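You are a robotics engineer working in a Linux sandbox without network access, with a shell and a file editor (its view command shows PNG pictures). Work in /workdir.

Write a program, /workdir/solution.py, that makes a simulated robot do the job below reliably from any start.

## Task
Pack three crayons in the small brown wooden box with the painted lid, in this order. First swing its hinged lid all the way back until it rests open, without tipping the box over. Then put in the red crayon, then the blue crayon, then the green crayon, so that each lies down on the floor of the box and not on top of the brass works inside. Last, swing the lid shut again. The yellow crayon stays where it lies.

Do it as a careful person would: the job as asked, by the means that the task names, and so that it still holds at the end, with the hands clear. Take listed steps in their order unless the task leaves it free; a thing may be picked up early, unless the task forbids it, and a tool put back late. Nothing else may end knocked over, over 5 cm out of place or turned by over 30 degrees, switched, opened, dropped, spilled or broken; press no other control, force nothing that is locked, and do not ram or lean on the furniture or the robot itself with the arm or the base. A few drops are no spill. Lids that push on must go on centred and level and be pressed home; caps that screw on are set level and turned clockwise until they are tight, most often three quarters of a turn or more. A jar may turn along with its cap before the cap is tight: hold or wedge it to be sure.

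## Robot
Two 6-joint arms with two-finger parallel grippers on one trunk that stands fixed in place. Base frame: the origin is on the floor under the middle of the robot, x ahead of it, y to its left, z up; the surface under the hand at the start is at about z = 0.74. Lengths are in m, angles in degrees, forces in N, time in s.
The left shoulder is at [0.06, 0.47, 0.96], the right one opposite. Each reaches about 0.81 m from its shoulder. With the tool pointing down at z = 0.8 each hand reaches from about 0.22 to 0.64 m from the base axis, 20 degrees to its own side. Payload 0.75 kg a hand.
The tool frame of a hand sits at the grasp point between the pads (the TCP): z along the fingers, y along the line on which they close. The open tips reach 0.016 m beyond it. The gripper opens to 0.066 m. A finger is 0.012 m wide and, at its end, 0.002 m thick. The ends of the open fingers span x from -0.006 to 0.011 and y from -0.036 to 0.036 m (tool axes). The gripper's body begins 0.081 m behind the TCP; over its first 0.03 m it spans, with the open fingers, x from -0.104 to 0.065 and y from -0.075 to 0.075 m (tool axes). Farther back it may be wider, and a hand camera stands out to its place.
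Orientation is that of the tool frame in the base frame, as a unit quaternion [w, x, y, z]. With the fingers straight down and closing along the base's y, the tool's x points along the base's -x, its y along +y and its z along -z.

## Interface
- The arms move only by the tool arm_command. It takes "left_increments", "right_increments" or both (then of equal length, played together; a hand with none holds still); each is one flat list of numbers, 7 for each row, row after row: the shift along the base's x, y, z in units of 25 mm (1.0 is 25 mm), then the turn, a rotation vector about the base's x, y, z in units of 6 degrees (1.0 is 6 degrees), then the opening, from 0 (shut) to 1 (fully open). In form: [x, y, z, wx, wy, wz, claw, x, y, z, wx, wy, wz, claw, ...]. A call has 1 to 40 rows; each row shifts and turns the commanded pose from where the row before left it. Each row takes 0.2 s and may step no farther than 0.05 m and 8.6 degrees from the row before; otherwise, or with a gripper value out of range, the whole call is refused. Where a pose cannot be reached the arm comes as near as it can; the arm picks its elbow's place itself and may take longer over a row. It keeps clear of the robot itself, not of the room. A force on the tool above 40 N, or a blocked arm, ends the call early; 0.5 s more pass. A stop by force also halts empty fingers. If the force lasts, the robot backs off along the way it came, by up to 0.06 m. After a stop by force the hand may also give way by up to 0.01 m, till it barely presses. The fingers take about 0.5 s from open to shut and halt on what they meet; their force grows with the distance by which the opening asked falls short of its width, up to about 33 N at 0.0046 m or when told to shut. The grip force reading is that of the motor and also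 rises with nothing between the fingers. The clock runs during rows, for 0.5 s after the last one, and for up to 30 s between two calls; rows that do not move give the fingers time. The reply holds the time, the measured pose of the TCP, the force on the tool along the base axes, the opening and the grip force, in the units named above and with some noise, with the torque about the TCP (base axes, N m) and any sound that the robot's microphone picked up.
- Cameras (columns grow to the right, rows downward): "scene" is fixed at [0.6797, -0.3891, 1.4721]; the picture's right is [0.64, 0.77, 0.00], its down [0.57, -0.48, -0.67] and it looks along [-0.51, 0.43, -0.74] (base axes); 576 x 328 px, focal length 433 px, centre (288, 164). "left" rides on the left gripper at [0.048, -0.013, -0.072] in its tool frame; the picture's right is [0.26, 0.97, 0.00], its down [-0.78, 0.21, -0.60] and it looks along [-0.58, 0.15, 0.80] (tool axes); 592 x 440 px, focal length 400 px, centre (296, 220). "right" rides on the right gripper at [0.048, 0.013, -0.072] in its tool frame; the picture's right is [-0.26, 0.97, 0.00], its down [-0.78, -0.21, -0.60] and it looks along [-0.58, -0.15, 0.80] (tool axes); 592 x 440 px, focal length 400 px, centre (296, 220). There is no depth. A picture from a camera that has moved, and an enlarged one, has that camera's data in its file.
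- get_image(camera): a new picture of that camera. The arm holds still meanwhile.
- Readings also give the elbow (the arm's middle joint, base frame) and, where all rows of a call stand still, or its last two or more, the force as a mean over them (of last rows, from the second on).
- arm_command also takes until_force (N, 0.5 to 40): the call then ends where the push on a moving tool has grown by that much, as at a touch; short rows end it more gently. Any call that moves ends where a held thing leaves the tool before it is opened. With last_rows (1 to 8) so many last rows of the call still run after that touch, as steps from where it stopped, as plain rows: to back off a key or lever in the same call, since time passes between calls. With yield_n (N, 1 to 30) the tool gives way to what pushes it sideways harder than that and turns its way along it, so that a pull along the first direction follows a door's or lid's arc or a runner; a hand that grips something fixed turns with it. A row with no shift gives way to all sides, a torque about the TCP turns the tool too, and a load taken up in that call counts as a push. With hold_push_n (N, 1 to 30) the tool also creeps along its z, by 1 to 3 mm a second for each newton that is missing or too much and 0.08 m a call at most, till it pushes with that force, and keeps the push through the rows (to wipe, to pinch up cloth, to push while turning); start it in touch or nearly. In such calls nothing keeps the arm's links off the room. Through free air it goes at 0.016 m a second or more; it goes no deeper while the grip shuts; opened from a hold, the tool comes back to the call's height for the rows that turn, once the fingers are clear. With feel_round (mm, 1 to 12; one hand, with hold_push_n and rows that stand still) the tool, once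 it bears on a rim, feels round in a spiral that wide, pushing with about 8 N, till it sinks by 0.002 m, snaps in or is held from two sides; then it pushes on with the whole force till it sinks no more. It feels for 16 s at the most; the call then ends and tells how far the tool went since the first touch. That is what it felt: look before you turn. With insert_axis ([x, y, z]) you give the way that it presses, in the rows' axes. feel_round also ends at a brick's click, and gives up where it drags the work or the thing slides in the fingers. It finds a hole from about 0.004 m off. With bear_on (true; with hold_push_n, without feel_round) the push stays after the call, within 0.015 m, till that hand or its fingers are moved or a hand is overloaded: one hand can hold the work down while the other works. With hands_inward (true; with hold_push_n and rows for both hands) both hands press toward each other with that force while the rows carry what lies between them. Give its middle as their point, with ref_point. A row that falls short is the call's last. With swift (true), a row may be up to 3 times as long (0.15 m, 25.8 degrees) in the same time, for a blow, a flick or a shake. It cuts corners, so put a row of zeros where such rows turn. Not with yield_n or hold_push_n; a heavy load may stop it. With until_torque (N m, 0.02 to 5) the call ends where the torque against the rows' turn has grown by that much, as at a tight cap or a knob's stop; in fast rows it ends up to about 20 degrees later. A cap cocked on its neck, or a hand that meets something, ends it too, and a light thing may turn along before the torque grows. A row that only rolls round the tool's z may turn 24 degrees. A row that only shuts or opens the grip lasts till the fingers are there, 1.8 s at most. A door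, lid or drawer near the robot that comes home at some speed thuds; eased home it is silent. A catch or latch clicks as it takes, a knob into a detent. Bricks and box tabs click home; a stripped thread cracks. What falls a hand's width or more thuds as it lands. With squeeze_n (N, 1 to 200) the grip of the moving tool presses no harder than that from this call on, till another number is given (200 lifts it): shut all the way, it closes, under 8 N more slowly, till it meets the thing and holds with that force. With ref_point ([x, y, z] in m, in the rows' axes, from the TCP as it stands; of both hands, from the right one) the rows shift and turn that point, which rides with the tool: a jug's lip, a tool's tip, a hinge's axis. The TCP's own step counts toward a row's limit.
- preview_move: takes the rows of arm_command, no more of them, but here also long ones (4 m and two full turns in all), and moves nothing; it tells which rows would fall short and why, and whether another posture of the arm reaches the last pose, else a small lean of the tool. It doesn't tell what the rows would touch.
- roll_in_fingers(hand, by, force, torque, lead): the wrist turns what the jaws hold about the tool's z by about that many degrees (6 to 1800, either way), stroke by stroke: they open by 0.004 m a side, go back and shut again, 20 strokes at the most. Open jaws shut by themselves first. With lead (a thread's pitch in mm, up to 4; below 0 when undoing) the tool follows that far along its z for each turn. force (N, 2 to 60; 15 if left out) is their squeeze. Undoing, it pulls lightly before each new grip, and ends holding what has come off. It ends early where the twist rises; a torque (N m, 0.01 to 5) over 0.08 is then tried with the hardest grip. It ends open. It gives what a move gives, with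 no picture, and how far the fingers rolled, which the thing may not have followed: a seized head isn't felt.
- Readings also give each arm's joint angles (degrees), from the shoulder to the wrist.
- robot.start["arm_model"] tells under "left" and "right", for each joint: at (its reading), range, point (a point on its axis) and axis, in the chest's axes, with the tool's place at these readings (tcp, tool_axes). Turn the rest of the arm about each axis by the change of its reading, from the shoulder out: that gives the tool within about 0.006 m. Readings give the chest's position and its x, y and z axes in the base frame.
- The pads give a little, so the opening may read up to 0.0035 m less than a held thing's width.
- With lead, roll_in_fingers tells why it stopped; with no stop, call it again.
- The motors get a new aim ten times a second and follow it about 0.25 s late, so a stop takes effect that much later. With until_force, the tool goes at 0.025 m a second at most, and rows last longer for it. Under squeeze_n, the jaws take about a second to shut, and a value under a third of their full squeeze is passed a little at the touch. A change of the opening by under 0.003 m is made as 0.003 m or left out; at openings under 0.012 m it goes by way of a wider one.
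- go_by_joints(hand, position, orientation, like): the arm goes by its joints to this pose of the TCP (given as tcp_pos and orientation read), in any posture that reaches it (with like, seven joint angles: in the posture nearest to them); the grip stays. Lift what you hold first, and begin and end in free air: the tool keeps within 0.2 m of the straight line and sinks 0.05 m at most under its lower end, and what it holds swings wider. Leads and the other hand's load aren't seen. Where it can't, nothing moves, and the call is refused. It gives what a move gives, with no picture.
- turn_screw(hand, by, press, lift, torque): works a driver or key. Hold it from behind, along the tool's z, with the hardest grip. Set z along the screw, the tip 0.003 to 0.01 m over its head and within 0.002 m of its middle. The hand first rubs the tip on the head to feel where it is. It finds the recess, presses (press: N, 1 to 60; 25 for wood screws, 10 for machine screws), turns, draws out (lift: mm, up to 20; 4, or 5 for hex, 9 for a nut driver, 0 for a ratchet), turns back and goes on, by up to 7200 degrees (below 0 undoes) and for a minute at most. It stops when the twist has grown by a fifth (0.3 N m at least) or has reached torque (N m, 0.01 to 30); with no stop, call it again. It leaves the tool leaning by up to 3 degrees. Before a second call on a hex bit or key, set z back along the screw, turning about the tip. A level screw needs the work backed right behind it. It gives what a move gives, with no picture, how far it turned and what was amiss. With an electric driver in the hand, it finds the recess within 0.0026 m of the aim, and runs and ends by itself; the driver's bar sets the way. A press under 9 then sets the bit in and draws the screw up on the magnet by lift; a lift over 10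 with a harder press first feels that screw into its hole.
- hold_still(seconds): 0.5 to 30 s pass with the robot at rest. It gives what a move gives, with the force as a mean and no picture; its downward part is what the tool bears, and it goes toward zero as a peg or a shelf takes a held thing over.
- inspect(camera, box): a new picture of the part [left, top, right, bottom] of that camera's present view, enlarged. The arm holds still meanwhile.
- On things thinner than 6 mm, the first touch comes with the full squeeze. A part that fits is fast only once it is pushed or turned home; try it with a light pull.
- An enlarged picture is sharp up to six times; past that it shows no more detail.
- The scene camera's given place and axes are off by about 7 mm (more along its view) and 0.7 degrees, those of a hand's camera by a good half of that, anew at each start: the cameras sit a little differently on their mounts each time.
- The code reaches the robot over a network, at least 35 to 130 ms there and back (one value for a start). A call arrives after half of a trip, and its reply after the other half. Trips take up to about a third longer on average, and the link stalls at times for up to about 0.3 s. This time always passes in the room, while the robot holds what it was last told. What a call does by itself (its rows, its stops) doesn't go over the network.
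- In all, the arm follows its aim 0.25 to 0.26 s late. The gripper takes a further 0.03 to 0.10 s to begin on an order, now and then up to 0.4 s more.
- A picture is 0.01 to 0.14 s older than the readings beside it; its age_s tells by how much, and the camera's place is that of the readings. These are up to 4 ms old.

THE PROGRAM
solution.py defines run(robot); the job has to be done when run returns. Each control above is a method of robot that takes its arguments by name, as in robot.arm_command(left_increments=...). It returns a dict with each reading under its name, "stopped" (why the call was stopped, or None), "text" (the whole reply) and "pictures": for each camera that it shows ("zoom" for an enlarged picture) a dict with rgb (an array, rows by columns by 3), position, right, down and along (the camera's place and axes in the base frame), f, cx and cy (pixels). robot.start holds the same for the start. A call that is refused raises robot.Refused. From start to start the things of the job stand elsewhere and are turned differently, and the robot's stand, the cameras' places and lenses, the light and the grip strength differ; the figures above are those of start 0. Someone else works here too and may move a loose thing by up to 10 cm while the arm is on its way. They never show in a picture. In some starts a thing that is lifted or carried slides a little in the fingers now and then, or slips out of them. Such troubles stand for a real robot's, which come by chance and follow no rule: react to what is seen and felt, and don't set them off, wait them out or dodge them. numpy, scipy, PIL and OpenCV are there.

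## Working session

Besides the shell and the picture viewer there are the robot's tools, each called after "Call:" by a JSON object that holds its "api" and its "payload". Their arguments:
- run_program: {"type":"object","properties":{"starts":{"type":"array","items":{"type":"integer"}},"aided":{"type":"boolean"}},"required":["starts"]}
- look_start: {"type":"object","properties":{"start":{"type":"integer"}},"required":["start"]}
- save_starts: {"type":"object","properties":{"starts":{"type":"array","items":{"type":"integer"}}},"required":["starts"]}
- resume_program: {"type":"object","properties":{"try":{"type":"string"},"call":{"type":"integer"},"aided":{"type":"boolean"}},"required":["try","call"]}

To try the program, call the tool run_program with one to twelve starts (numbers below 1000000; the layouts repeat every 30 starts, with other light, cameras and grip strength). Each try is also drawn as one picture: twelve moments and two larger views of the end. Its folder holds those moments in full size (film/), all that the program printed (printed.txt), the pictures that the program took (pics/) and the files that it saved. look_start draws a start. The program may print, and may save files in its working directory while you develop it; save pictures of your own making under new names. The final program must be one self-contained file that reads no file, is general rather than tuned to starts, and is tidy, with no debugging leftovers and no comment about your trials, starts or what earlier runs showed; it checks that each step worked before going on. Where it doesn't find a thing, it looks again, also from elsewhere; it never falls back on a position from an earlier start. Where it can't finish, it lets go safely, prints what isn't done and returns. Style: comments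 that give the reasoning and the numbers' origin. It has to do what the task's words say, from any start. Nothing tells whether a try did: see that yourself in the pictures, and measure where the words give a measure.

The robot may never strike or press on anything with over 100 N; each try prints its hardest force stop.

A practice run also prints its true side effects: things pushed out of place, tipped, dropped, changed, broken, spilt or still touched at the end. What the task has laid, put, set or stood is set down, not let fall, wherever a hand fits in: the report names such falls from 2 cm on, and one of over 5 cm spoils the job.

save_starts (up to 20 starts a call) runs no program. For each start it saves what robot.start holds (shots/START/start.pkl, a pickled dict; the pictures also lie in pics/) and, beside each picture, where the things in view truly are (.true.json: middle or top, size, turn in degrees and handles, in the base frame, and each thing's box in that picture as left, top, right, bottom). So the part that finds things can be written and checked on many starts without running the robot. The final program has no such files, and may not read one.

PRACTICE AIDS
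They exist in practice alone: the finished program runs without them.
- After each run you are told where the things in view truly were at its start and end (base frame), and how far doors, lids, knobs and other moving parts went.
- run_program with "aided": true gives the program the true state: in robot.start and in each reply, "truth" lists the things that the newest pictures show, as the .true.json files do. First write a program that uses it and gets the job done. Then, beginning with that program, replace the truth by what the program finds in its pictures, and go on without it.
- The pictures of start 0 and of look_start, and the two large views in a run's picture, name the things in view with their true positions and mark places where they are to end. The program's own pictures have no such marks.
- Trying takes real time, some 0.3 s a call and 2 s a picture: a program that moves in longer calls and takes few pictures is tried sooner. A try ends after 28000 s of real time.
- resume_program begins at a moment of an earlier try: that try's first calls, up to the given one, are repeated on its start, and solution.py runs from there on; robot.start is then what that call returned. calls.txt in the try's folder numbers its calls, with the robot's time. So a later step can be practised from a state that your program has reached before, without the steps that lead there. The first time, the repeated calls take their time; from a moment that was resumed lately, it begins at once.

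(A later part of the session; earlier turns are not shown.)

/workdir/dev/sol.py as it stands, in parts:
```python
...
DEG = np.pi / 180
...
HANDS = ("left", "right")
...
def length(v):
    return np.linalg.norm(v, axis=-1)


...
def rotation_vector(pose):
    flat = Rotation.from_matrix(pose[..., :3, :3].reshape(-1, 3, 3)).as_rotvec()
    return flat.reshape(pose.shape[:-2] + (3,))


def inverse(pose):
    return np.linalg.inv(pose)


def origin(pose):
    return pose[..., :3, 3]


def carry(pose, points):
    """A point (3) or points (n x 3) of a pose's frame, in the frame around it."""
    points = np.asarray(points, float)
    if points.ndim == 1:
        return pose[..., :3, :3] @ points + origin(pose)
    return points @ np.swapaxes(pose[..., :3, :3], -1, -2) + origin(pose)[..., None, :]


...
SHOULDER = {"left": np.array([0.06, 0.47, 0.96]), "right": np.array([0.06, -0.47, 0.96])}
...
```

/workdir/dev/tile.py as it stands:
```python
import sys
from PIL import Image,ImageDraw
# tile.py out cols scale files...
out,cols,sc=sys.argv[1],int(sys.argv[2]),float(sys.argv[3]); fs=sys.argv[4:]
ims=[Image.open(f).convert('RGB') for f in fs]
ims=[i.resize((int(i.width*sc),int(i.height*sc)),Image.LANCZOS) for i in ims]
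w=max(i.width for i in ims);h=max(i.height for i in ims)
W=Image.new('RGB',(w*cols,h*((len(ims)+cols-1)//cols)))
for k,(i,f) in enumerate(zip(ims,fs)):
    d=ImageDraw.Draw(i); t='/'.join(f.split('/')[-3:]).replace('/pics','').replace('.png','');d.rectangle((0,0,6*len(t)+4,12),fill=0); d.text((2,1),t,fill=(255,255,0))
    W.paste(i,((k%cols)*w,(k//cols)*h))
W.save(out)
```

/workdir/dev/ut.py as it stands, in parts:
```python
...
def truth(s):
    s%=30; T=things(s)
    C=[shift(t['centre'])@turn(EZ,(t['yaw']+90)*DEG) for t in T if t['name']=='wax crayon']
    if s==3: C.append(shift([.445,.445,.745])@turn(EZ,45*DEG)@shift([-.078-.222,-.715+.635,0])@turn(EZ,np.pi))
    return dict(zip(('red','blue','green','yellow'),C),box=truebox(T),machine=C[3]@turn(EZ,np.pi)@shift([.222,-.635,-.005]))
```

```bash
cd /workdir && cat dev/lib0.py dev/t_find.py && python dev/tile.py tmp/a.png 3 1 shots/0/pics/000_scene.png shots/9/pics/000_scene.png shots/14/pics/000_scene.png shots/16/pics/000_scene.png shots/17/pics/000_scene.png shots/23/pics/000_scene.png && cat shots/0/pics/000_scene.true.json | head -c 2500
```

```text
import numpy as np, pickle
from scipy.spatial.transform import Rotation as Rot
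def quat(q): return Rot.from_quat([q[1],q[2],q[3],q[0]]).as_matrix()
def rv(v): return Rot.from_rotvec(v).as_matrix()
def logR(R): return Rot.from_matrix(R).as_rotvec()
def unit(v): v=np.asarray(v,float); return v/np.linalg.norm(v)
def Rz(a): return rv([0,0,a])
def Ry(a): return rv([0,a,0])
def Rx(a): return rv([a,0,0])
DOWN=np.diag([-1.,1,-1]); D=np.pi/180
def proj(p,X):
    d=np.asarray(X)-p['position']; z=d@p['along']
    return np.stack([p['cx']+p['f']*(d@p['right'])/z, p['cy']+p['f']*(d@p['down'])/z],-1), z
class Bot:
    def __init__(s,robot):
        s.r=robot; s.o=robot.start; s.log=[]
        s.cmd={h:s.pose(h) for h in('left','right')}; s.g={h:s.o[h+'_grip_width']/0.066 for h in s.cmd}
        s.g={h:min(1,max(0,v)) for h,v in s.g.items()}
        s.sc=robot.start['pictures'].get('scene')
    def pose(s,h): return np.array(s.o[h+'_tcp_pos']),quat(s.o[h+'_orientation'])
    def path(s,h,poses,g=None,step=0.03,astep=7,still=0,**kw):
        p,R=s.cmd[h]; rows=[]
        if g is not None: s.g[h]=g
        for P,Q in poses:
            w=logR(Q@R.T); n=max(1,int(np.ceil(max(np.linalg.norm(P-p)/step,np.linalg.norm(w)/D/astep))))
            rows+=[list((P-p)/n/0.025)+list(w/n/D/6)+[s.g[h]]]*n; p,R=np.array(P),Q
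        rows+=[[0]*6+[s.g[h]]]*still
        s.cmd[h]=(p,R)
        for i in range(0,len(rows),40):
            s.o=s.r.arm_command(**{h+'_increments':[float(x) for r in rows[i:i+40] for x in r]},**kw)
            s.log.append(dict(k='move',h=h,cmd=(p,R),o={k:v for k,v in s.o.items() if k!='pictures'}))
            if s.o['stopped']:
                print('STOP',s.o['stopped']); s.cmd[h]=s.pose(h); break
        P,Q=s.pose(h)
        extra=[l for l in s.o['text'].split('\n') if not l.startswith(('left_','right_','chest','time','left joints','right joints'))]
        print(f"t={s.o['time']} {h} at {P} err {np.round((P-p)*1000,1)} {np.round(logR(Q@R.T)/D,1)} F {s.o[h+'_contact_force']} w {s.o[h+'_grip_width']} gf {s.o[h+'_gripper_force']} q {s.o[h+'_joint angles']}",extra)
    def go(s,h,P,Q,**kw): s.path(h,[(np.array(P,float),Q)],**kw)
    def fine(s,h,P,Q,n=3,tol=0.001):
        for i in range(n):
            p,R=s.pose(h)
            if np.linalg.norm(P-p)<tol: break
            s.go(h,s.cmd[h][0]+P-p,Q@R.T@s.cmd[h][1],still=1)
    def pic(s,c):
        o=s.r.get_image(camera=c); p=o['pictures'][c]
        s.log.append(dict(k='pic',c=c,p=p,truth=o.get('truth'),o={k:v for k,v in s.o.items() if k!='pictures'})); return p
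    def zoom(s,X,r):
        (u,v),z=proj(s.sc,X); h=r*s.sc['f']/z
        o=s.r.inspect(camera='scene',box=[max(0,int(u-h)),max(0,int(v-h)),min(576,int(u+h)),min(328,int(v+h))]); p=o['pictures']['zoom']
        s.log.append(dict(k='pic',c='zoom',p=p,truth=o.get('truth'),o={k:v for k,v in s.o.items() if k!='pictures'}))
        if o.get('truth'): print('   ',[(t['name'][10:],t['centre'],t.get('now',t.get('yaw')),t.get('tilt')) for t in o['truth'] if t['name'] in('music box','music box lid')])
        return p
    def save(s): pickle.dump(s.log,open('log.pkl','wb'))
def truebox(T):
    b=[t for t in T if t['name']=='music box'][0]; l=[t for t in T if t['name']=='music box lid'][0]
    return np.array([*b['centre'][:2],0.74]),Rz(b['yaw']*D)
from ut import *
E=pickle.load(open('/workdir/tmp/mounts.pkl','rb'))
def err(A,B,sym=False):
    if A is None: return 'None'
    D=inverse(B)@A; a=rotation_vector(D)[2]/DEG
    return f'{length(origin(D)[:2])*1000:.0f}/{a:.0f}'
oo=sol.optimise; last=[0]
def o2(*a,**k): r=oo(*a,**k); last[0]=r[1]; return r
sol.optimise=o2
ims=[]
for s in eval(sys.argv[1]):
    st=start(s); tr=truth(s); B=Belief(); Q={h:joints(h,readpose(st,h)) for h in HANDS}; V=[]; o=f'{s:2d}'; t=time.time()
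    for h in HANDS:
        v=View(st['pictures'][h],h,Q[h]); q=B.see_fingers(v); mask_fingers(v,B.mount(h),.066); v.pose=B.camera(v); V.append(v)
        o+=f' {q:.2f}'+0*(f"({length(origin(B.mount(h))-E[s,h][:3]-[.0482,-.0128 if h=='left' else .0128,-.0722])*1000:.1f})" if s<30 else '')
    v=View(st['pictures']['scene'],'scene'); mask_robot(v,Q); V.append(v)
    for x in V: x.rgb[...,1]*=green_gain(x.rgb) or 1
    o+=f" M {err(find_machine(V),tr['machine'])} {last[0]:.2f}"
    p,q=find_box(V,0); o+=f" B {err(on_table(p),tr['box'])} {q:.2f}"
    p,q=find_box(V[2:],0); o+=f" Bs {err(on_table(p),tr['box'])} {q:.2f}"
    for c in('red','blue','green','yellow'):
        p,q=find_crayon_on_table(v,c); o+=f" {c[0]} {err(None if p is None else crayon_pose(p),tr[c])} {q:.2f}"
    print(o,f'{time.time()-t:.0f}s')
    if s in(24,27): ims+=[(x.rgb+x.hidden[...,None]*[0,0,90]).clip(0,255).astype(np.uint8) for x in V[2:]]+[(np.dstack([shade_map(x,n) for n in('lacquer','red','brass')])*255).astype(np.uint8) for x in V[2:]]
if ims: tile(ims,2)
{"time_s": 0.0, "things": [{"name": "music box lid", "centre": [0.454, 0.03, 0.816], "handles": [[0.416, -0.02, 0.816]], "moves": "turns", "axis": [-0.8, 0.6, 0.0], "pivot": [0.489, 0.076, 0.811], "now": -0.0, "shut_open": [0.0, 100.0], "box": [351, 193, 434, 273]}, {"name": "wax crayon", "centre": [0.328, -0.197, 0.745], "size": [0.01, 0.09, 0.011], "yaw": 22.0, "tilt": 0, "foot_top_z": [0.74, 0.751], "box": [232, 254, 262, 295]}, {"name": "music box", "centre": [0.455, 0.031, 0.775], "size": [0.16, 0.11, 0.07], "yaw": -37.0, "tilt": 0, "foot_top_z": [0.74, 0.81], "box": [351, 199, 432, 292]}, {"name": "wax crayon", "centre": [0.321, 0.222, 0.745], "size": [0.01, 0.09, 0.011], "yaw": 128.0, "tilt": 0, "foot_top_z": [0.74, 0.751], "box": [378,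 159, 419, 169]}, {"name": "wax crayon", "centre": [0.278, 0.091, 0.745], "size": [0.01, 0.09, 0.011], "yaw": -180.0, "tilt": 0, "foot_top_z": [0.74, 0.751], "box": [327, 168, 359, 191]}, {"name": "sewing run button", "centre": [0.505, -0.21, 0.93], "handles": [[0.501, -0.21, 0.93]], "moves": "slides", "axis": [1.0, 0.0, 0.0], "now": -0.0, "shut_open": [0.0, 0.003]}, {"name": "presser foot", "centre": [0.571, -0.164, 0.858], "handles": [[0.572, -0.142, 0.865]], "moves": "slides", "axis": [0.0, 0.0, -1.0], "now": 0.0003, "shut_open": [0.0, 0.016]}, {"name": "music box crank", "centre": [0.542, -0.013, 0.769], "handles": [[0.55, -0.019, 0.757]], "moves": "turns", "axis": [-0.8, 0.6, 0.0], "pivot": [0.53, -0.004, 0.785], "now": -0.0, "shut_open": [0.0, 360.0], "box": [402, 278, 414, 307]}, {"name": "wax crayon", "centre": [0.33, 0.32, 0.745], "size": [0.01, 0.09, 0.011], "yaw": 90.0, "tilt": 0, "foot_top_z": [0.74, 0.751], "box": [414, 135, 447, 158]}, {"name": "wool ball", "centre": [0.483, 0.324, 0.764], "size": [0.07, 0.07, 0.055], "yaw": 91.0, "tilt": 11, "foot_top_z": [0.728, 0.8], "box": [473, 159, 509, 194]}, {"name": "sewing machine", "centre": [0.552, -0.315, 0.876], "size": [0.41, 0.185, 0.272], "yaw": -90.0, "tilt": 0, "foot_top_z": [0.74, 1.012], "box": [264, 270, 395, 328]}, {"name": "wool ball", "centre": [0.482, 0.418, 0.767], "size": [0.07, 0.07, 0.055], "yaw": 90.0, "tilt": 6, "foot_top_z": [0.734, 0.799], "box": [497, 143, 534, 173]}]}
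```

View /workdir/tmp/a.png

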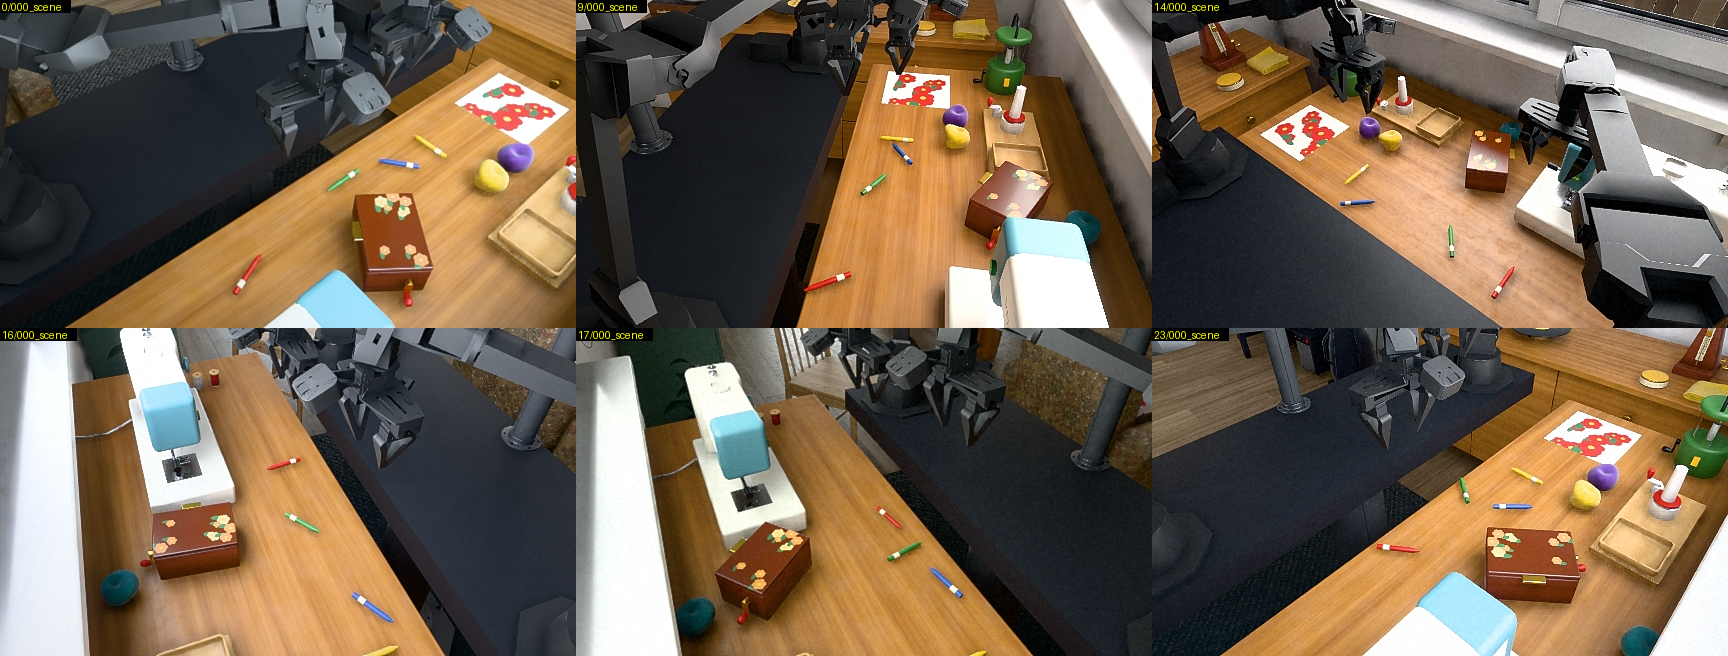

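```bash
cd /workdir/dev && cat > t_lay.py <<'E'
from ut import *
for s in range(30):
    tr=truth(s); b=tr['box']
    o=f"{s:2d} box {origin(b)[:2].round(2)} yaw {rotation_vector(b)[2]/DEG:5.0f}"
    for h in HANDS:
        sh=carry(inverse(b),SHOULDER[h]); o+=f" {h[0]} d={length(sh[:2]):.2f} dir={np.arctan2(sh[1],sh[0])/DEG:5.0f}"
    m=carry(inverse(b),carry(tr['machine'],[0,.11,0])); o+=f" head {m[:2].round(2)}"
    for c in('red','blue','green'): o+=f" {c[0]} "+"/".join(f"{length((origin(tr[c])-SHOULDER[h])[:2]):.2f}" for h in HANDS)
    print(o)
E
python t_lay.py
```

```text
 0 box [0.46 0.03] yaw   -37 l d=0.59 dir=  169 r d=0.64 dir=  -91 head [ 0.22 -0.13] r 0.72/0.38 b 0.36/0.74 g 0.44/0.60
 1 box [ 0.52 -0.01] yaw   171 l d=0.67 dir=  -37 r d=0.65 dir=   54 head [-0.12  0.23] r 0.67/0.38 b 0.44/0.67 g 0.64/0.51
 2 box [ 0.43 -0.01] yaw   -77 l d=0.60 dir= -155 r d=0.59 dir=  -51 head [0.32 0.06] r 0.75/0.36 b 0.40/0.67 g 0.62/0.46
 3 box [0.64 0.17] yaw    -5 l d=0.66 dir=  158 r d=0.86 dir= -127 head [ 0.19 -0.19] r 0.82/0.53 b 0.47/0.64 g 0.67/0.57
 4 box [0.45 0.08] yaw     3 l d=0.55 dir=  132 r d=0.67 dir= -128 head [ 0.14 -0.35] r 0.72/0.45 b 0.41/0.67 g 0.58/0.56
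 5 box [0.49 0.07] yaw  -157 l d=0.59 dir=  -66 r d=0.69 dir=   29 head [0.02 0.34] r 0.73/0.40 b 0.38/0.73 g 0.43/0.64
 6 box [ 0.5 -0. ] yaw     5 l d=0.65 dir=  128 r d=0.64 dir= -139 head [ 0.07 -0.26] r 0.62/0.43 b 0.46/0.63 g 0.48/0.71
 7 box [0.53 0.02] yaw   177 l d=0.65 dir=  -41 r d=0.68 dir=   49 head [-0.03  0.22] r 0.58/0.43 b 0.45/0.65 g 0.49/0.52
 8 box [0.46 0.06] yaw   -30 l d=0.57 dir=  164 r d=0.66 dir=  -97 head [ 0.17 -0.21] r 0.59/0.47 b 0.32/0.75 g 0.35/0.67
 9 box [ 0.59 -0.02] yaw  -122 l d=0.72 dir= -101 r d=0.69 dir=  -17 head [0.26 0.12] r 0.74/0.29 b 0.42/0.69 g 0.49/0.56
10 box [ 0.53 -0.07] yaw    -7 l d=0.72 dir=  138 r d=0.61 dir= -133 head [-0.   -0.18] r 0.59/0.47 b 0.29/0.72 g 0.43/0.59
11 box [0.49 0.11] yaw   -25 l d=0.56 dir=  165 r d=0.73 dir= -102 head [ 0.25 -0.29] r 0.70/0.41 b 0.36/0.70 g 0.53/0.52
12 box [0.55 0.03] yaw   116 l d=0.66 dir=   22 r d=0.70 dir=  110 head [-0.23  0.16] r 0.62/0.38 b 0.25/0.81 g 0.43/0.62
13 box [ 0.57 -0.12] yaw    13 l d=0.78 dir=  118 r d=0.62 dir= -158 head [-0.02 -0.24] r 0.73/0.45 b 0.47/0.69 g 0.66/0.42
14 box [ 0.57 -0.07] yaw    27 l d=0.74 dir=  107 r d=0.65 dir= -169 head [-0.13 -0.2 ] r 0.79/0.31 b 0.38/0.65 g 0.64/0.43
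15 box [ 0.58 -0.  ] yaw  -173 l d=0.71 dir=  -49 r d=0.70 dir=   35 head [0.06 0.2 ] r 0.58/0.54 b 0.39/0.65 g 0.52/0.61
16 box [ 0.57 -0.  ] yaw    -7 l d=0.70 dir=  144 r d=0.69 dir= -131 head [ 0.  -0.2] r 0.71/0.38 b 0.33/0.74 g 0.55/0.55
17 box [ 0.58 -0.05] yaw    38 l d=0.74 dir=   97 r d=0.67 dir= -179 head [-0.15 -0.14] r 0.62/0.42 b 0.42/0.61 g 0.53/0.52
18 box [ 0.43 -0.06] yaw  -116 l d=0.65 dir= -119 r d=0.55 dir=  -16 head [0.23 0.19] r 0.71/0.35 b 0.43/0.63 g 0.49/0.56
19 box [ 0.5 -0. ] yaw  -147 l d=0.65 dir=  -80 r d=0.64 dir=   14 head [0.12 0.28] r 0.63/0.39 b 0.40/0.60 g 0.47/0.58
20 box [0.45 0.  ] yaw    52 l d=0.61 dir=   78 r d=0.61 dir=  179 head [-0.11 -0.28] r 0.74/0.33 b 0.41/0.64 g 0.51/0.56
21 box [ 0.53 -0.  ] yaw   146 l d=0.67 dir=  -11 r d=0.66 dir=   79 head [-0.13  0.16] r 0.61/0.42 b 0.38/0.72 g 0.35/0.68
22 box [0.43 0.1 ] yaw  -102 l d=0.52 dir= -123 r d=0.68 dir=  -21 head [0.28 0.18] r 0.65/0.45 b 0.40/0.66 g 0.58/0.52
23 box [0.55 0.01] yaw    38 l d=0.67 dir=   99 r d=0.69 dir= -174 head [-0.12 -0.24] r 0.63/0.44 b 0.48/0.72 g 0.42/0.64
24 box [0.5  0.05] yaw  -139 l d=0.61 dir=  -85 r d=0.68 dir=    9 head [0.12 0.23] r 0.75/0.33 b 0.36/0.77 g 0.44/0.63
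25 box [0.57 0.06] yaw   143 l d=0.65 dir=   -2 r d=0.74 dir=   83 head [-0.16  0.15] r 0.71/0.45 b 0.33/0.74 g 0.44/0.70
26 box [0.48 0.11] yaw    42 l d=0.56 dir=   97 r d=0.71 dir= -168 head [-0.16 -0.21] r 0.70/0.38 b 0.21/0.81 g 0.32/0.68
27 box [ 0.49 -0.06] yaw    13 l d=0.68 dir=  116 r d=0.59 dir= -149 head [ 0.07 -0.21] r 0.73/0.36 b 0.43/0.74 g 0.46/0.62
28 box [0.44 0.04] yaw   133 l d=0.58 dir=   -2 r d=0.63 dir=  100 head [-0.29  0.11] r 0.81/0.34 b 0.38/0.70 g 0.52/0.50
29 box [ 0.37 -0.06] yaw   -76 l d=0.61 dir= -164 r d=0.52 dir=  -51 head [0.27 0.07] r 0.77/0.32 b 0.41/0.62 g 0.63/0.37
```

```bash
cd /workdir && cat solution.py dev/t_fr4.py dev/exp009.py; cut -c1-260 runs/012_start11/printed.txt | head -30; cut -c1-300 runs/009_start11/printed.txt | head -60
```

```text
import sys; sys.path.insert(0,'/workdir/dev')
from ut import *
def run(robot):
    rng=np.random.default_rng(int(robot.start['left_tcp_pos'][0]*1e4)); log=[]
    for h,s in (('right',-1),('left',1)):
        T=readpose(robot.start,h); 
        T=shift([0,0,.02])@T; x,y,z,w=Rotation.from_matrix(T[:3,:3]).as_quat()
        o=robot.go_by_joints(hand=h,position=origin(T).tolist(),orientation=[w,x,y,z]); print(o['time'],(joints(h,T)-joints(h,readpose(o,h)))/DEG)
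        st={'aim':T}
        def go(q,tag,n=None,still=0):
            q0=joints(h,st['aim']); n=n or max(1,int(np.ceil(np.abs(q-q0).sum()/DEG/5))); rows=[]
            for k in range(1,n+1):
                P=forward(h,q0+(q-q0)*k/n); rows+=[*((origin(P)-origin(st['aim']))/.025),*(rotation_vector(P@inverse(st['aim']))/DEG/6),1.]; st['aim']=P
            rows=[float(x) for x in rows]+[0,0,0,0,0,0,1]*still
            for k in range(0,len(rows),280): o=robot.arm_command(**{h+'_increments':rows[k:k+280]})
            log.append((h,tag,o['time'],q,joints(h,readpose(o,h)),o[h+'_contact_force'],o[h+'_joint angles']))
            if o['stopped'] or 'reach' in o['text']: print(o['stopped'],tag)
        for r,z,t,tw in ((.55,.90,0,0),(.66,.90,30,60),(.55,.90,40,0),(.48,.92,0,-40),(.40,.90,-10,-90)):
            W=shift(SHOULDER[h]*[1,1,0])@turn(EZ,-s*(55 if h=='right' else 35)*DEG)
            qb=joints(h,W@shift([r,0,z])@turn(EY,-t*DEG)@DOWN@turn(EZ,tw*DEG))
            go(qb,'big')
            for i in range(14):
                q=qb+rng.uniform(-1,1,6)*np.array([2,3.5,3,3,3,3])*DEG
                go(q,'step')
                if 0: go(q,'wait',still=4); go(q,'wait2',still=14)
        go(joints(h,shift([.3,s*.3,1.06])@DOWN),'big')
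    pickle.dump(log,open('log.pkl','wb'))
from ut import *
import glob
L=pickle.load(open('../runs/012_start11/log.pkl','rb'))
for h in HANDS:
    l=[e for e in L if e[0]==h]; C=np.array([e[3] for e in l]); Q=np.array([e[4] for e in l])
    u,f=np.sin(Q[:,1]+ELBOW_KINK),np.sin(Q[:,1]+Q[:,2]); z=0*u
    sag=np.stack([z,-1.35*u-.55*f,-.3*f,z,z,z],1)*DEG; fr=np.stack([z+.14,.55+.5*abs(sag[:,1]/DEG),z+.4,z+.15,z+.28,z+.1],1)*DEG
    P=np.clip(Q[:-1],(C-sag-fr)[1:],(C-sag+fr)[1:]); A,B=forward(h,P),forward(h,Q[1:])
    E=np.c_[(origin(B)-origin(A))/MM,rotation_vector(B@inverse(A))/DEG]
    print(E.mean(0).round(2),E.std(0).round(2),(np.diff(E,axis=0).std(0)/2**.5).round(2)); print(np.c_[E,(Q[1:]-P)/DEG,np.diff(origin(forward(h,C)),axis=0)/MM][:28].round(1))
    print(np.corrcoef(((Q[1:]-P)).T).round(1)); break
import sys; sys.path.insert(0,'/workdir/dev')
from lib0 import *
def run(robot):
    robot.start.update(robot.hold_still(seconds=0.5)); robot.start['pictures']=robot.get_image(camera='scene')['pictures']
    b=Bot(robot); c,B=np.array([0.487,0.118,0.74]),Rz(-25*D)
    h='left'
    def sync(P,Q):
        x,y,z,w=Rot.from_matrix(Q).as_quat()
        b.o=robot.go_by_joints(hand=h,position=list(map(float,P)),orientation=[w,x,y,z]); b.cmd[h]=(np.array(P),Q); print('gbj',b.o['time'],b.o[h+'_tcp_pos'],P)
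    def report():
        o=robot.get_image(camera='scene')
        print('  CR',[(np.round(B.T@(t['centre']-c)*1000),t['yaw'],t['tilt'],t['foot_top_z']) for t in o['truth'] if t['name']=='wax crayon'])
    tip=np.array([0.002,0,0.011])
    for (x,y,yaw),off,gam,beta,tgt in [((0.288,0.188,8),0.03,25,22,(0.03,0.040,0.046)),((0.3,-0.005,-91),0,0,22,(0,0.040,0.05)),((0.38,0.27,90),0,0,10,(0,-0.015,0.048))]:
        Q=Rz((yaw-90)*D)@DOWN
        if Q[0,0]>0.5: Q=Rz(np.pi)@Q
        P=np.array([x,y,0.745])-Q@(tip+[off,0,0])
        sync(P+[0,0,0.2],Q)
        b.go(h,P+[0,0,0.04],Q,g=0.7,still=1); b.pic(h)
        b.go(h,P+[0,0,-0.014],Q,step=0.008,still=2); b.pic(h)
        b.path(h,[],g=0,still=1,squeeze_n=15); b.pic(h); b.zoom(P,0.06)
        b.go(h,P+[0,0,0.25],Q)
        Q=B@Rx(beta*D)@Ry(-gam*D)@DOWN
        P=c+B@tgt-Q@tip
        b.go(h,P+B@[0,-0.06,0.17],Q)
        b.path(h,[(P+B@[0,-0.01,0.07],Q)],step=0.01,still=2); b.pic(h); b.zoom(c+[0,0,0.04],0.07)
        b.path(h,[(P+B@[0,0,0.04],Q),(P-[0,0,0.005],Q)],step=0.005,still=3); b.pic(h); b.zoom(c+[0,0,0.04],0.07); report()
        b.path(h,[],g=0.25,still=3);b.pic(h)
        b.go(h,P+B@[0,-0.06,0.17],Q,step=0.015); b.path(h,[],g=1,still=1)
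        b.go(h,c+B@[-0.08,0.02,0.22],B@DOWN);b.pic(h)
        b.go(h,[0.3,0.2,1.0],DOWN); b.zoom(c+[0,0,0.04],0.07); report()
    b.save()
0.9 [ 0.0413 -0.0959 -1.1691 -0.0766  0.3731 -0.0942]
118.2 [ 0.0205 -0.0963 -0.8873 -0.0105  0.25    0.0196]
gbj 41.3 [0.2924, 0.1577, 0.9558] [0.29245354 0.15631142 0.956     ]
t=43.4 left at [0.2945 0.1581 0.7953] err [ 2.   1.8 -0.7] [ 0.1  0.2 -0.1] F [2.0, -2.7, 5.3] w 0.0476 gf 0.0 q [53.0, 24.7, 0.0, 110.4, 0.1, 45.1, -29.2] []
STOP stopped in row 9 (left hand): the force on the tool passed its limit at 46 N (the readings are from after the stop); the commanded pose is now the measured one
t=45.7 left at [0.2937 0.1579 0.7558] err [ 1.2  1.6 13.8] [-0.2 -0.1  0.8] F [-2.9, 2.9, 1.3] w 0.0474 gf 0.0 q [53.1, 30.0, 0.0, 111.3, 0.0, 38.5, -28.1] ['stops so far: 1, the hardest at 46 N', 'stopped in row 9 (left hand): the force on the tool passed its limit at 46 N (the readings are from af
t=48.7 left at [0.2938 0.1581 0.7559] err [0.1 0.2 0.1] [ 0.1  0.1 -0.2] F [-1.4, 2.4, -0.4] w 0.0096 gf 19.4 q [53.1, 30.0, 0.0, 111.2, 0.1, 38.6, -28.4] ['stops so far: 1, the hardest at 46 N']
    [('lid', [0.516, 0.182, 0.867], 99.8, None), ('', [0.487, 0.118, 0.775], -25.0, 0)]
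t=51.3 left at [0.2943 0.1547 0.9942] err [  1.8  -1.6 -11.8] [1.  0.8 0.2] F [0.4, 0.8, -8.7] w 0.0096 gf 19.5 q [53.3, 8.3, 0.0, 92.1, 0.1, 80.9, -28.5] ['stops so far: 1, the hardest at 46 N']
t=53.8 left at [0.502  0.0812 0.9625] err [ 0.5 -3.5 -3.5] [ 0.9 -0.1 -0.6] F [-15.4, 18.7, -4.6] w 0.0096 gf 18.4 q [51.0, 39.3, 0.0, 55.4, -31.3, 72.9, 26.3] ['stops so far: 1, the hardest at 46 N']
t=57.2 left at [0.5245 0.1255 0.8707] err [ 1.9 -4.5  4.7] [ 0.6 -0.5 -0.3] F [0.9, -3.7, 4.9] w 0.0096 gf 19.1 q [46.1, 39.9, 0.0, 72.5, -35.7, 55.1, 33.4] ['stops so far: 1, the hardest at 46 N']
    [('lid', [0.516, 0.182, 0.867], 99.8, None), ('', [0.487, 0.118, 0.775], -25.0, 0)]
t=62.0 left at [0.5308 0.1347 0.8072] err [ 4.  -4.4 16.2] [ 0.5 -1.4 -0.6] F [-8.1, 3.7, 16.1] w 0.0094 gf 18.6 q [45.0, 45.3, 0.0, 76.0, -41.0, 47.1, 40.0] ['stops so far: 1, the hardest at 46 N']
    [('lid', [0.52, 0.19, 0.865], 100.0, None), ('', [0.488, 0.12, 0.779], -25.0, 4)]
  CR [(array([ -10., -325.,    5.]), 160.0, 0, [0.74, 0.751]), (array([ 3., 38., 50.]), 65.0, 25, [0.774, 0.806]), (array([-117., -191.,    5.]), -91.0, 0, [0.74, 0.751]), (array([-161.,   93.,    5.]), 90.0, 0, [0.74, 0.751])]
t=64.6 left at [0.5325 0.1357 0.8085] err [ 5.7 -3.4 17.5] [ 1.  -1.8 -0.8] F [1.1, -1.7, 0.7] w 0.015 gf 0.1 q [45.0, 45.3, 0.0, 76.1, -41.7, 47.1, 40.1] ['stops so far: 1, the hardest at 46 N']
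t=67.9 left at [0.5034 0.0821 0.939 ] err [  1.9  -2.6 -27. ] [ 2.7  1.2 -0.1] F [-0.1, 1.6, -8.9] w 0.0164 gf 0.0 q [50.9, 41.9, 0.0, 55.1, -31.6, 73.1, 26.7] ['stops so far: 1, the hardest at 46 N']
t=69.5 left at [0.503  0.0814 0.9407] err [  1.5  -3.3 -25.3] [ 2.6  1.  -0.2] F [-0.2, 1.0, -8.0] w 0.0656 gf 0.1 q [51.0, 41.8, 0.0, 54.8, -31.6, 73.2, 26.7] ['stops so far: 1, the hardest at 46 N']
t=71.2 left at [0.4267 0.1647 0.9471] err [  3.8  -5.2 -12.9] [1.8 0.3 0. ] F [15.4, -14.4, -0.2] w 0.0656 gf 0.0 q [40.3, 26.5, 0.0, 74.1, -1.2, 80.8, 15.5] ['stops so far: 1, the hardest at 46 N']
t=73.0 left at [0.3096 0.1951 0.9968] err [ 9.6 -4.9 -3.2] [ 1.6  0.  -0.1] F [10.0, -11.7, 0.5] w 0.0656 gf 0.0 q [48.3, 4.1, 0.0, 97.1, -1.0, 80.0, 48.4] ['stops so far: 1, the hardest at 46 N']
    [('lid', [0.514, 0.182, 0.866], 100.0, None), ('', [0.477, 0.121, 0.775], -31.0, 0)]
  CR [(array([ -10., -325.,    5.]), 160.0, 0, [0.74, 0.751]), (array([ 1., 39., 25.]), 58.0, 0, [0.76, 0.771]), (array([-117., -191.,    5.]), -91.0, 0, [0.74, 0.751]), (array([-161.,   93.,    5.]), 90.0, 0, [0.74, 0.751])]
gbj 74.9 [0.3024, -0.0015, 0.9487] [ 0.3019997 -0.0050349  0.956    ]
t=76.9 left at [ 0.3021 -0.0022  0.7923] err [ 0.1  2.8 -3.7] [0.2 0.2 0.2] F [2.1, -3.2, 4.6] w 0.046 gf 0.1 q [62.8, 47.2, 0.0, 68.1, 0.1, 65.0, 62.0] ['stops so far: 1, the hardest at 46 N']
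t=79.4 left at [ 0.3027 -0.0039  0.7562] err [ 0.7  1.1 14.2] [0.  0.1 0.7] F [-4.3, 9.7, 26.3] w 0.0478 gf 5.3 q [62.8, 51.0, 0.0, 68.2, 0.1, 60.8, 62.3] ['stops so far: 1, the hardest at 46 N']
t=85.1 left at [0.3031 0.0015 0.7556] err [ 1.1  6.5 13.6] [1.1 0.2 1.1] F [-6.3, 18.9, 32.4] w 0.0356 gf 12.6 q [62.7, 50.9, 0.0, 68.6, -0.3, 61.6, 62.9] ['stops so far: 1, the hardest at 46 N']
    [('lid', [0.514, 0.182, 0.866], 100.0, None), ('', [0.477, 0.121, 0.775], -31.0, 0)]
t=87.7 left at [ 0.3019 -0.0051  0.9817] err [ -0.1  -0.1 -24.3] [2.2 1.  0.1] F [-3.8, 7.6, -7.0] w 0.0 gf 25.6 q [63.0, 41.7, 0.0, 41.2, 0.0, 99.6, 62.1] ['stops so far: 1, the hardest at 46 N']
t=89.3 left at [0.3996 0.0494 0.9814] err [-79.  -45.9  11.2] [-9.3  2.6 10.4] F [0.5, -1.0, 4.4] w 0.0 gf 25.4 q [54.8, 54.8, 0.0, 17.2, -11.0, 115.1, 36.2] ['left hand out of reach, approached as far as the arm can: row 5 (row 5: the arm is stretched; short by 0.031 m and 5.0 degrees)', 'stops so 
t=92.7 left at [0.4173 0.101  0.8607] err [-82.4 -39.6  -9.5] [-7.3  3.8 10.6] F [16.1, -20.9, -2.1] w 0.0 gf 26.1 q [50.1, 44.7, 0.0, 60.1, -10.7, 84.5, 37.3] ['stops so far: 1, the hardest at 46 N']
    [('lid', [0.514, 0.182, 0.866], 100.0, None), ('', [0.477, 0.121, 0.775], -31.0, 0)]
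t=97.6 left at [0.4267 0.1093 0.8159] err [-77.3 -40.4  20.7] [-9.3  2.  10.1] F [-1.4, 1.5, 15.6] w 0.0 gf 25.6 q [48.8, 45.8, 0.0, 66.8, -11.6, 73.8, 38.0] ['stops so far: 1, the hardest at 46 N']
    [('lid', [0.514, 0.182, 0.866], 100.0, None), ('', [0.477, 0.121, 0.775], -31.0, 0)]
  CR [(array([ -10., -325.,    5.]), 160.0, 0, [0.74, 0.751]), (array([ 1., 39., 25.]), 58.0, 0, [0.76, 0.771]), (array([-120., -188.,    5.]), -93.0, 0, [0.74, 0.751]), (array([-161.,   93.,    5.]), 90.0, 0, [0.74, 0.751])]
t=100.1 left at [0.4286 0.111  0.817 ] err [-75.4 -38.7  21.8] [-9.3  1.8 10. ] F [5.7, -5.0, 3.5] w 0.0156 gf 0.0 q [48.6, 45.7, 0.0, 66.9, -11.8, 73.7, 37.8] ['stops so far: 1, the hardest at 46 N']
t=103.5 left at [0.3998 0.0557 0.9764] err [-78.8 -39.6   6.2] [-8.8  2.9 10.3] F [-15.9, 23.7, -7.0] w 0.016 gf 0.0 q [54.4, 50.9, 0.0, 26.0, -10.7, 110.9, 36.5] ['stops so far: 1, the hardest at 46 N']
t=105.8 left at [0.3993 0.0558 0.971 ] err [-79.3 -39.5   0.8] [-8.3  3.2 10.2] F [-8.8, 14.2, -8.6] w 0.066 gf 0.0 q [54.4, 50.8, 0.0, 27.2, -10.5, 110.2, 36.5] ['stops so far: 1, the hardest at 46 N']
t=107.3 left at [0.3422 0.1295 0.9562] err [-80.7 -40.4  -3.8] [-5.3  6.9 10.3] F [13.0, -14.6, 1.0] w 0.066 gf 0.1 q [46.4, 18.3, 0.0, 85.7, 9.1, 76.3, 29.6] ['stops so far: 1, the hardest at 46 N']
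t=109.0 left at [0.2228 0.1559 1.0062] err [-77.2 -44.1   6.2] [-8.   2.6 10. ] F [7.4, -12.3, 0.4] w 0.066 gf 0.1 q [59.3, -4.1, 0.0, 105.6, 6.1, 72.5, 67.8] ['stops so far: 1, the hardest at 46 N']
    [('lid', [0.508, 0.177, 0.866], 100.0, None), ('', [0.474, 0.115, 0.775], -29.0, 0)]
  CR [(array([ -10., -325.,    5.]), 160.0, 0, [0.74, 0.751]), (array([-2., 32., 25.]), 60.0, 0, [0.76, 0.771]), (array([-120., -188.,    5.]), -93.0, 0, [0.74, 0.751]), (array([-161.,   93.,    5.]), 90.0, 0, [0.74, 0.751])]
gbj 110.5 [0.3773, 0.2709, 0.9517] [0.382 0.27  0.956]
t=112.5 left at [0.3795 0.271  0.7967] err [-2.5  1.   0.7] [ 0.1  0.3 -0.2] F [2.2, -2.8, 6.0] w 0.0462 gf 0.0 q [31.8, 22.8, 0.0, 113.6, 0.2, 44.1, 31.4] ['stops so far: 1, the hardest at 46 N']
STOP stopped in row 9 (left hand): the force on the tool passed its limit at 44 N (the readings are from after the stop); the commanded pose is now the measured one
t=114.9 left at [0.3806 0.2707 0.7562] err [-1.4  0.7 14.2] [0.2 0.6 0.2] F [-1.2, 0.5, 3.7] w 0.0466 gf 1.6 q [31.8, 28.9, 0.0, 113.6, 0.4, 38.1, 31.6] ['stops so far: 2, the hardest at 46 N', 'stopped in row 9 (left hand): the force on the tool passed its limit at 44 N (the readings are from after
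t=117.8 left at [0.3812 0.2704 0.7562] err [ 0.6 -0.3  0. ] [-0.2 -0.2  0.1] F [5.8, -3.2, 1.8] w 0.0096 gf 18.6 q [31.8, 28.9, 0.0, 113.7, 0.3, 37.8, 31.7] ['stops so far: 2, the hardest at 46 N']
    [('lid', [0.508, 0.177, 0.866], 100.0, None), ('', [0.474, 0.115, 0.775], -29.0, 0)]
t=120.4 left at [0.3844 0.269  0.9953] err [  2.4  -1.  -10.7] [ 0.6  1.3 -0.3] F [-0.3, -1.4, -8.3] w 0.0096 gf 18.7 q [31.7, 6.3, 0.0, 94.6, 0.2, 80.6, 31.3] ['stops so far: 2, the hardest at 46 N']
t=122.8 left at [0.4519 0.0748 0.9732] err [-4.4 27.3  4.4] [-1.7  0.6  3. ] F [-6.0, 6.9, -1.1] w 0.0096 gf 18.6 q [47.9, 57.0, 0.0, 14.0, -8.0, 112.2, 23.0] ['left hand out of reach, approached as far as the arm can: row 8 (row 8: the arm is stretched; short by 0.03 m and 3.0 degrees)', 'stops so 
t=126.2 left at [0.4661 0.1205 0.8527] err [-11.3  27.7 -16.1] [-0.3  2.   2.8] F [20.2, -20.8, -1.7] w 0.0096 gf 18.5 q [43.6, 47.2, 0.0, 56.3, -7.7, 81.6, 22.7] ['stops so far: 2, the hardest at 46 N']
    [('lid', [0.508, 0.177, 0.866], 100.0, None), ('', [0.474, 0.115, 0.775], -29.0, 0)]
t=131.0 left at [0.4727 0.1251 0.8068] err [-9.  23.3 13. ] [-2.3 -0.2  2.8] F [1.8, -2.8, 10.0] w 0.0096 gf 18.9 q [42.8, 48.5, 0.0, 63.0, -8.2, 70.5, 23.5] ['stops so far: 2, the hardest at 46 N']
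    [('lid', [0.509, 0.18, 0.866], 100.0, None), ('', [0.474, 0.116, 0.776], -29.0, 1)]
  CR [(array([ -10., -325.,    5.]), 160.0, 0, [0.74, 0.751]), (array([-1., 33., 26.]), 60.0, 1, [0.76, 0.771]), (array([-120., -188.,    5.]), -93.0, 0, [0.74, 0.751]), (array([-17.,  -1.,  56.]), 69.0, 7, [0.788, 0.803])]
t=133.2 left at [0.4711 0.1241 0.8068] err [-10.6  22.3  13. ] [-2.4  0.1  2.6] F [-11.7, 9.1, -0.5] w 0.0164 gf 0.0 q [42.9, 48.5, 0.0, 62.9, -8.1, 70.7, 23.4] ['stops so far: 2, the hardest at 46 N']
t=136.5 left at [0.4495 0.0737 0.9739] err [-6.8 26.2  5.1] [-1.8  0.   2.7] F [-14.5, 17.5, -4.8] w 0.0164 gf 0.0 q [48.3, 53.8, 0.0, 20.3, -8.2, 108.8, 23.7] ['stops so far: 2, the hardest at 46 N']
t=138.2 left at [0.4495 0.0738 0.9746] err [-6.8 26.3  5.8] [-1.8  0.   2.9] F [8.5, -9.9, 5.1] w 0.066 gf 0.1 q [48.3, 53.8, 0.0, 20.1, -8.1, 109.0, 23.7] ['stops so far: 2, the hardest at 46 N']
t=139.8 left at [0.4161 0.1946 0.9516] err [-6.8 24.7 -8.4] [-0.2  1.8  3. ] F [14.8, -11.5, 0.9] w 0.066 gf 0.1 q [37.2, 20.9, 0.0, 82.2, 1.3, 78.2, 14.9] ['stops so far: 2, the hardest at 46 N']
t=141.5 left at [0.2992 0.2227 0.9993] err [-0.8 22.7 -0.7] [-0.9  0.2  2.9] F [10.5, -9.5, 1.3] w 0.066 gf 0.0 q [45.5, -2.0, 0.0, 104.0, 0.9, 77.5, 48.1] ['stops so far: 2, the hardest at 46 N']
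    [('lid', [0.509, 0.178, 0.866], 100.0, None), ('', [0.474, 0.117, 0.775], -29.0, 0)]
  CR [(array([ -10., -325.,    5.]), 160.0, 0, [0.74, 0.751]), (array([-1., 34., 25.]), 60.0, 0, [0.76, 0.771]), (array([-120., -188.,    5.]), -93.0, 0, [0.74, 0.751]), (array([-18., -11.,  39.]), 47.0, 90, [0.774, 0.784])]
```

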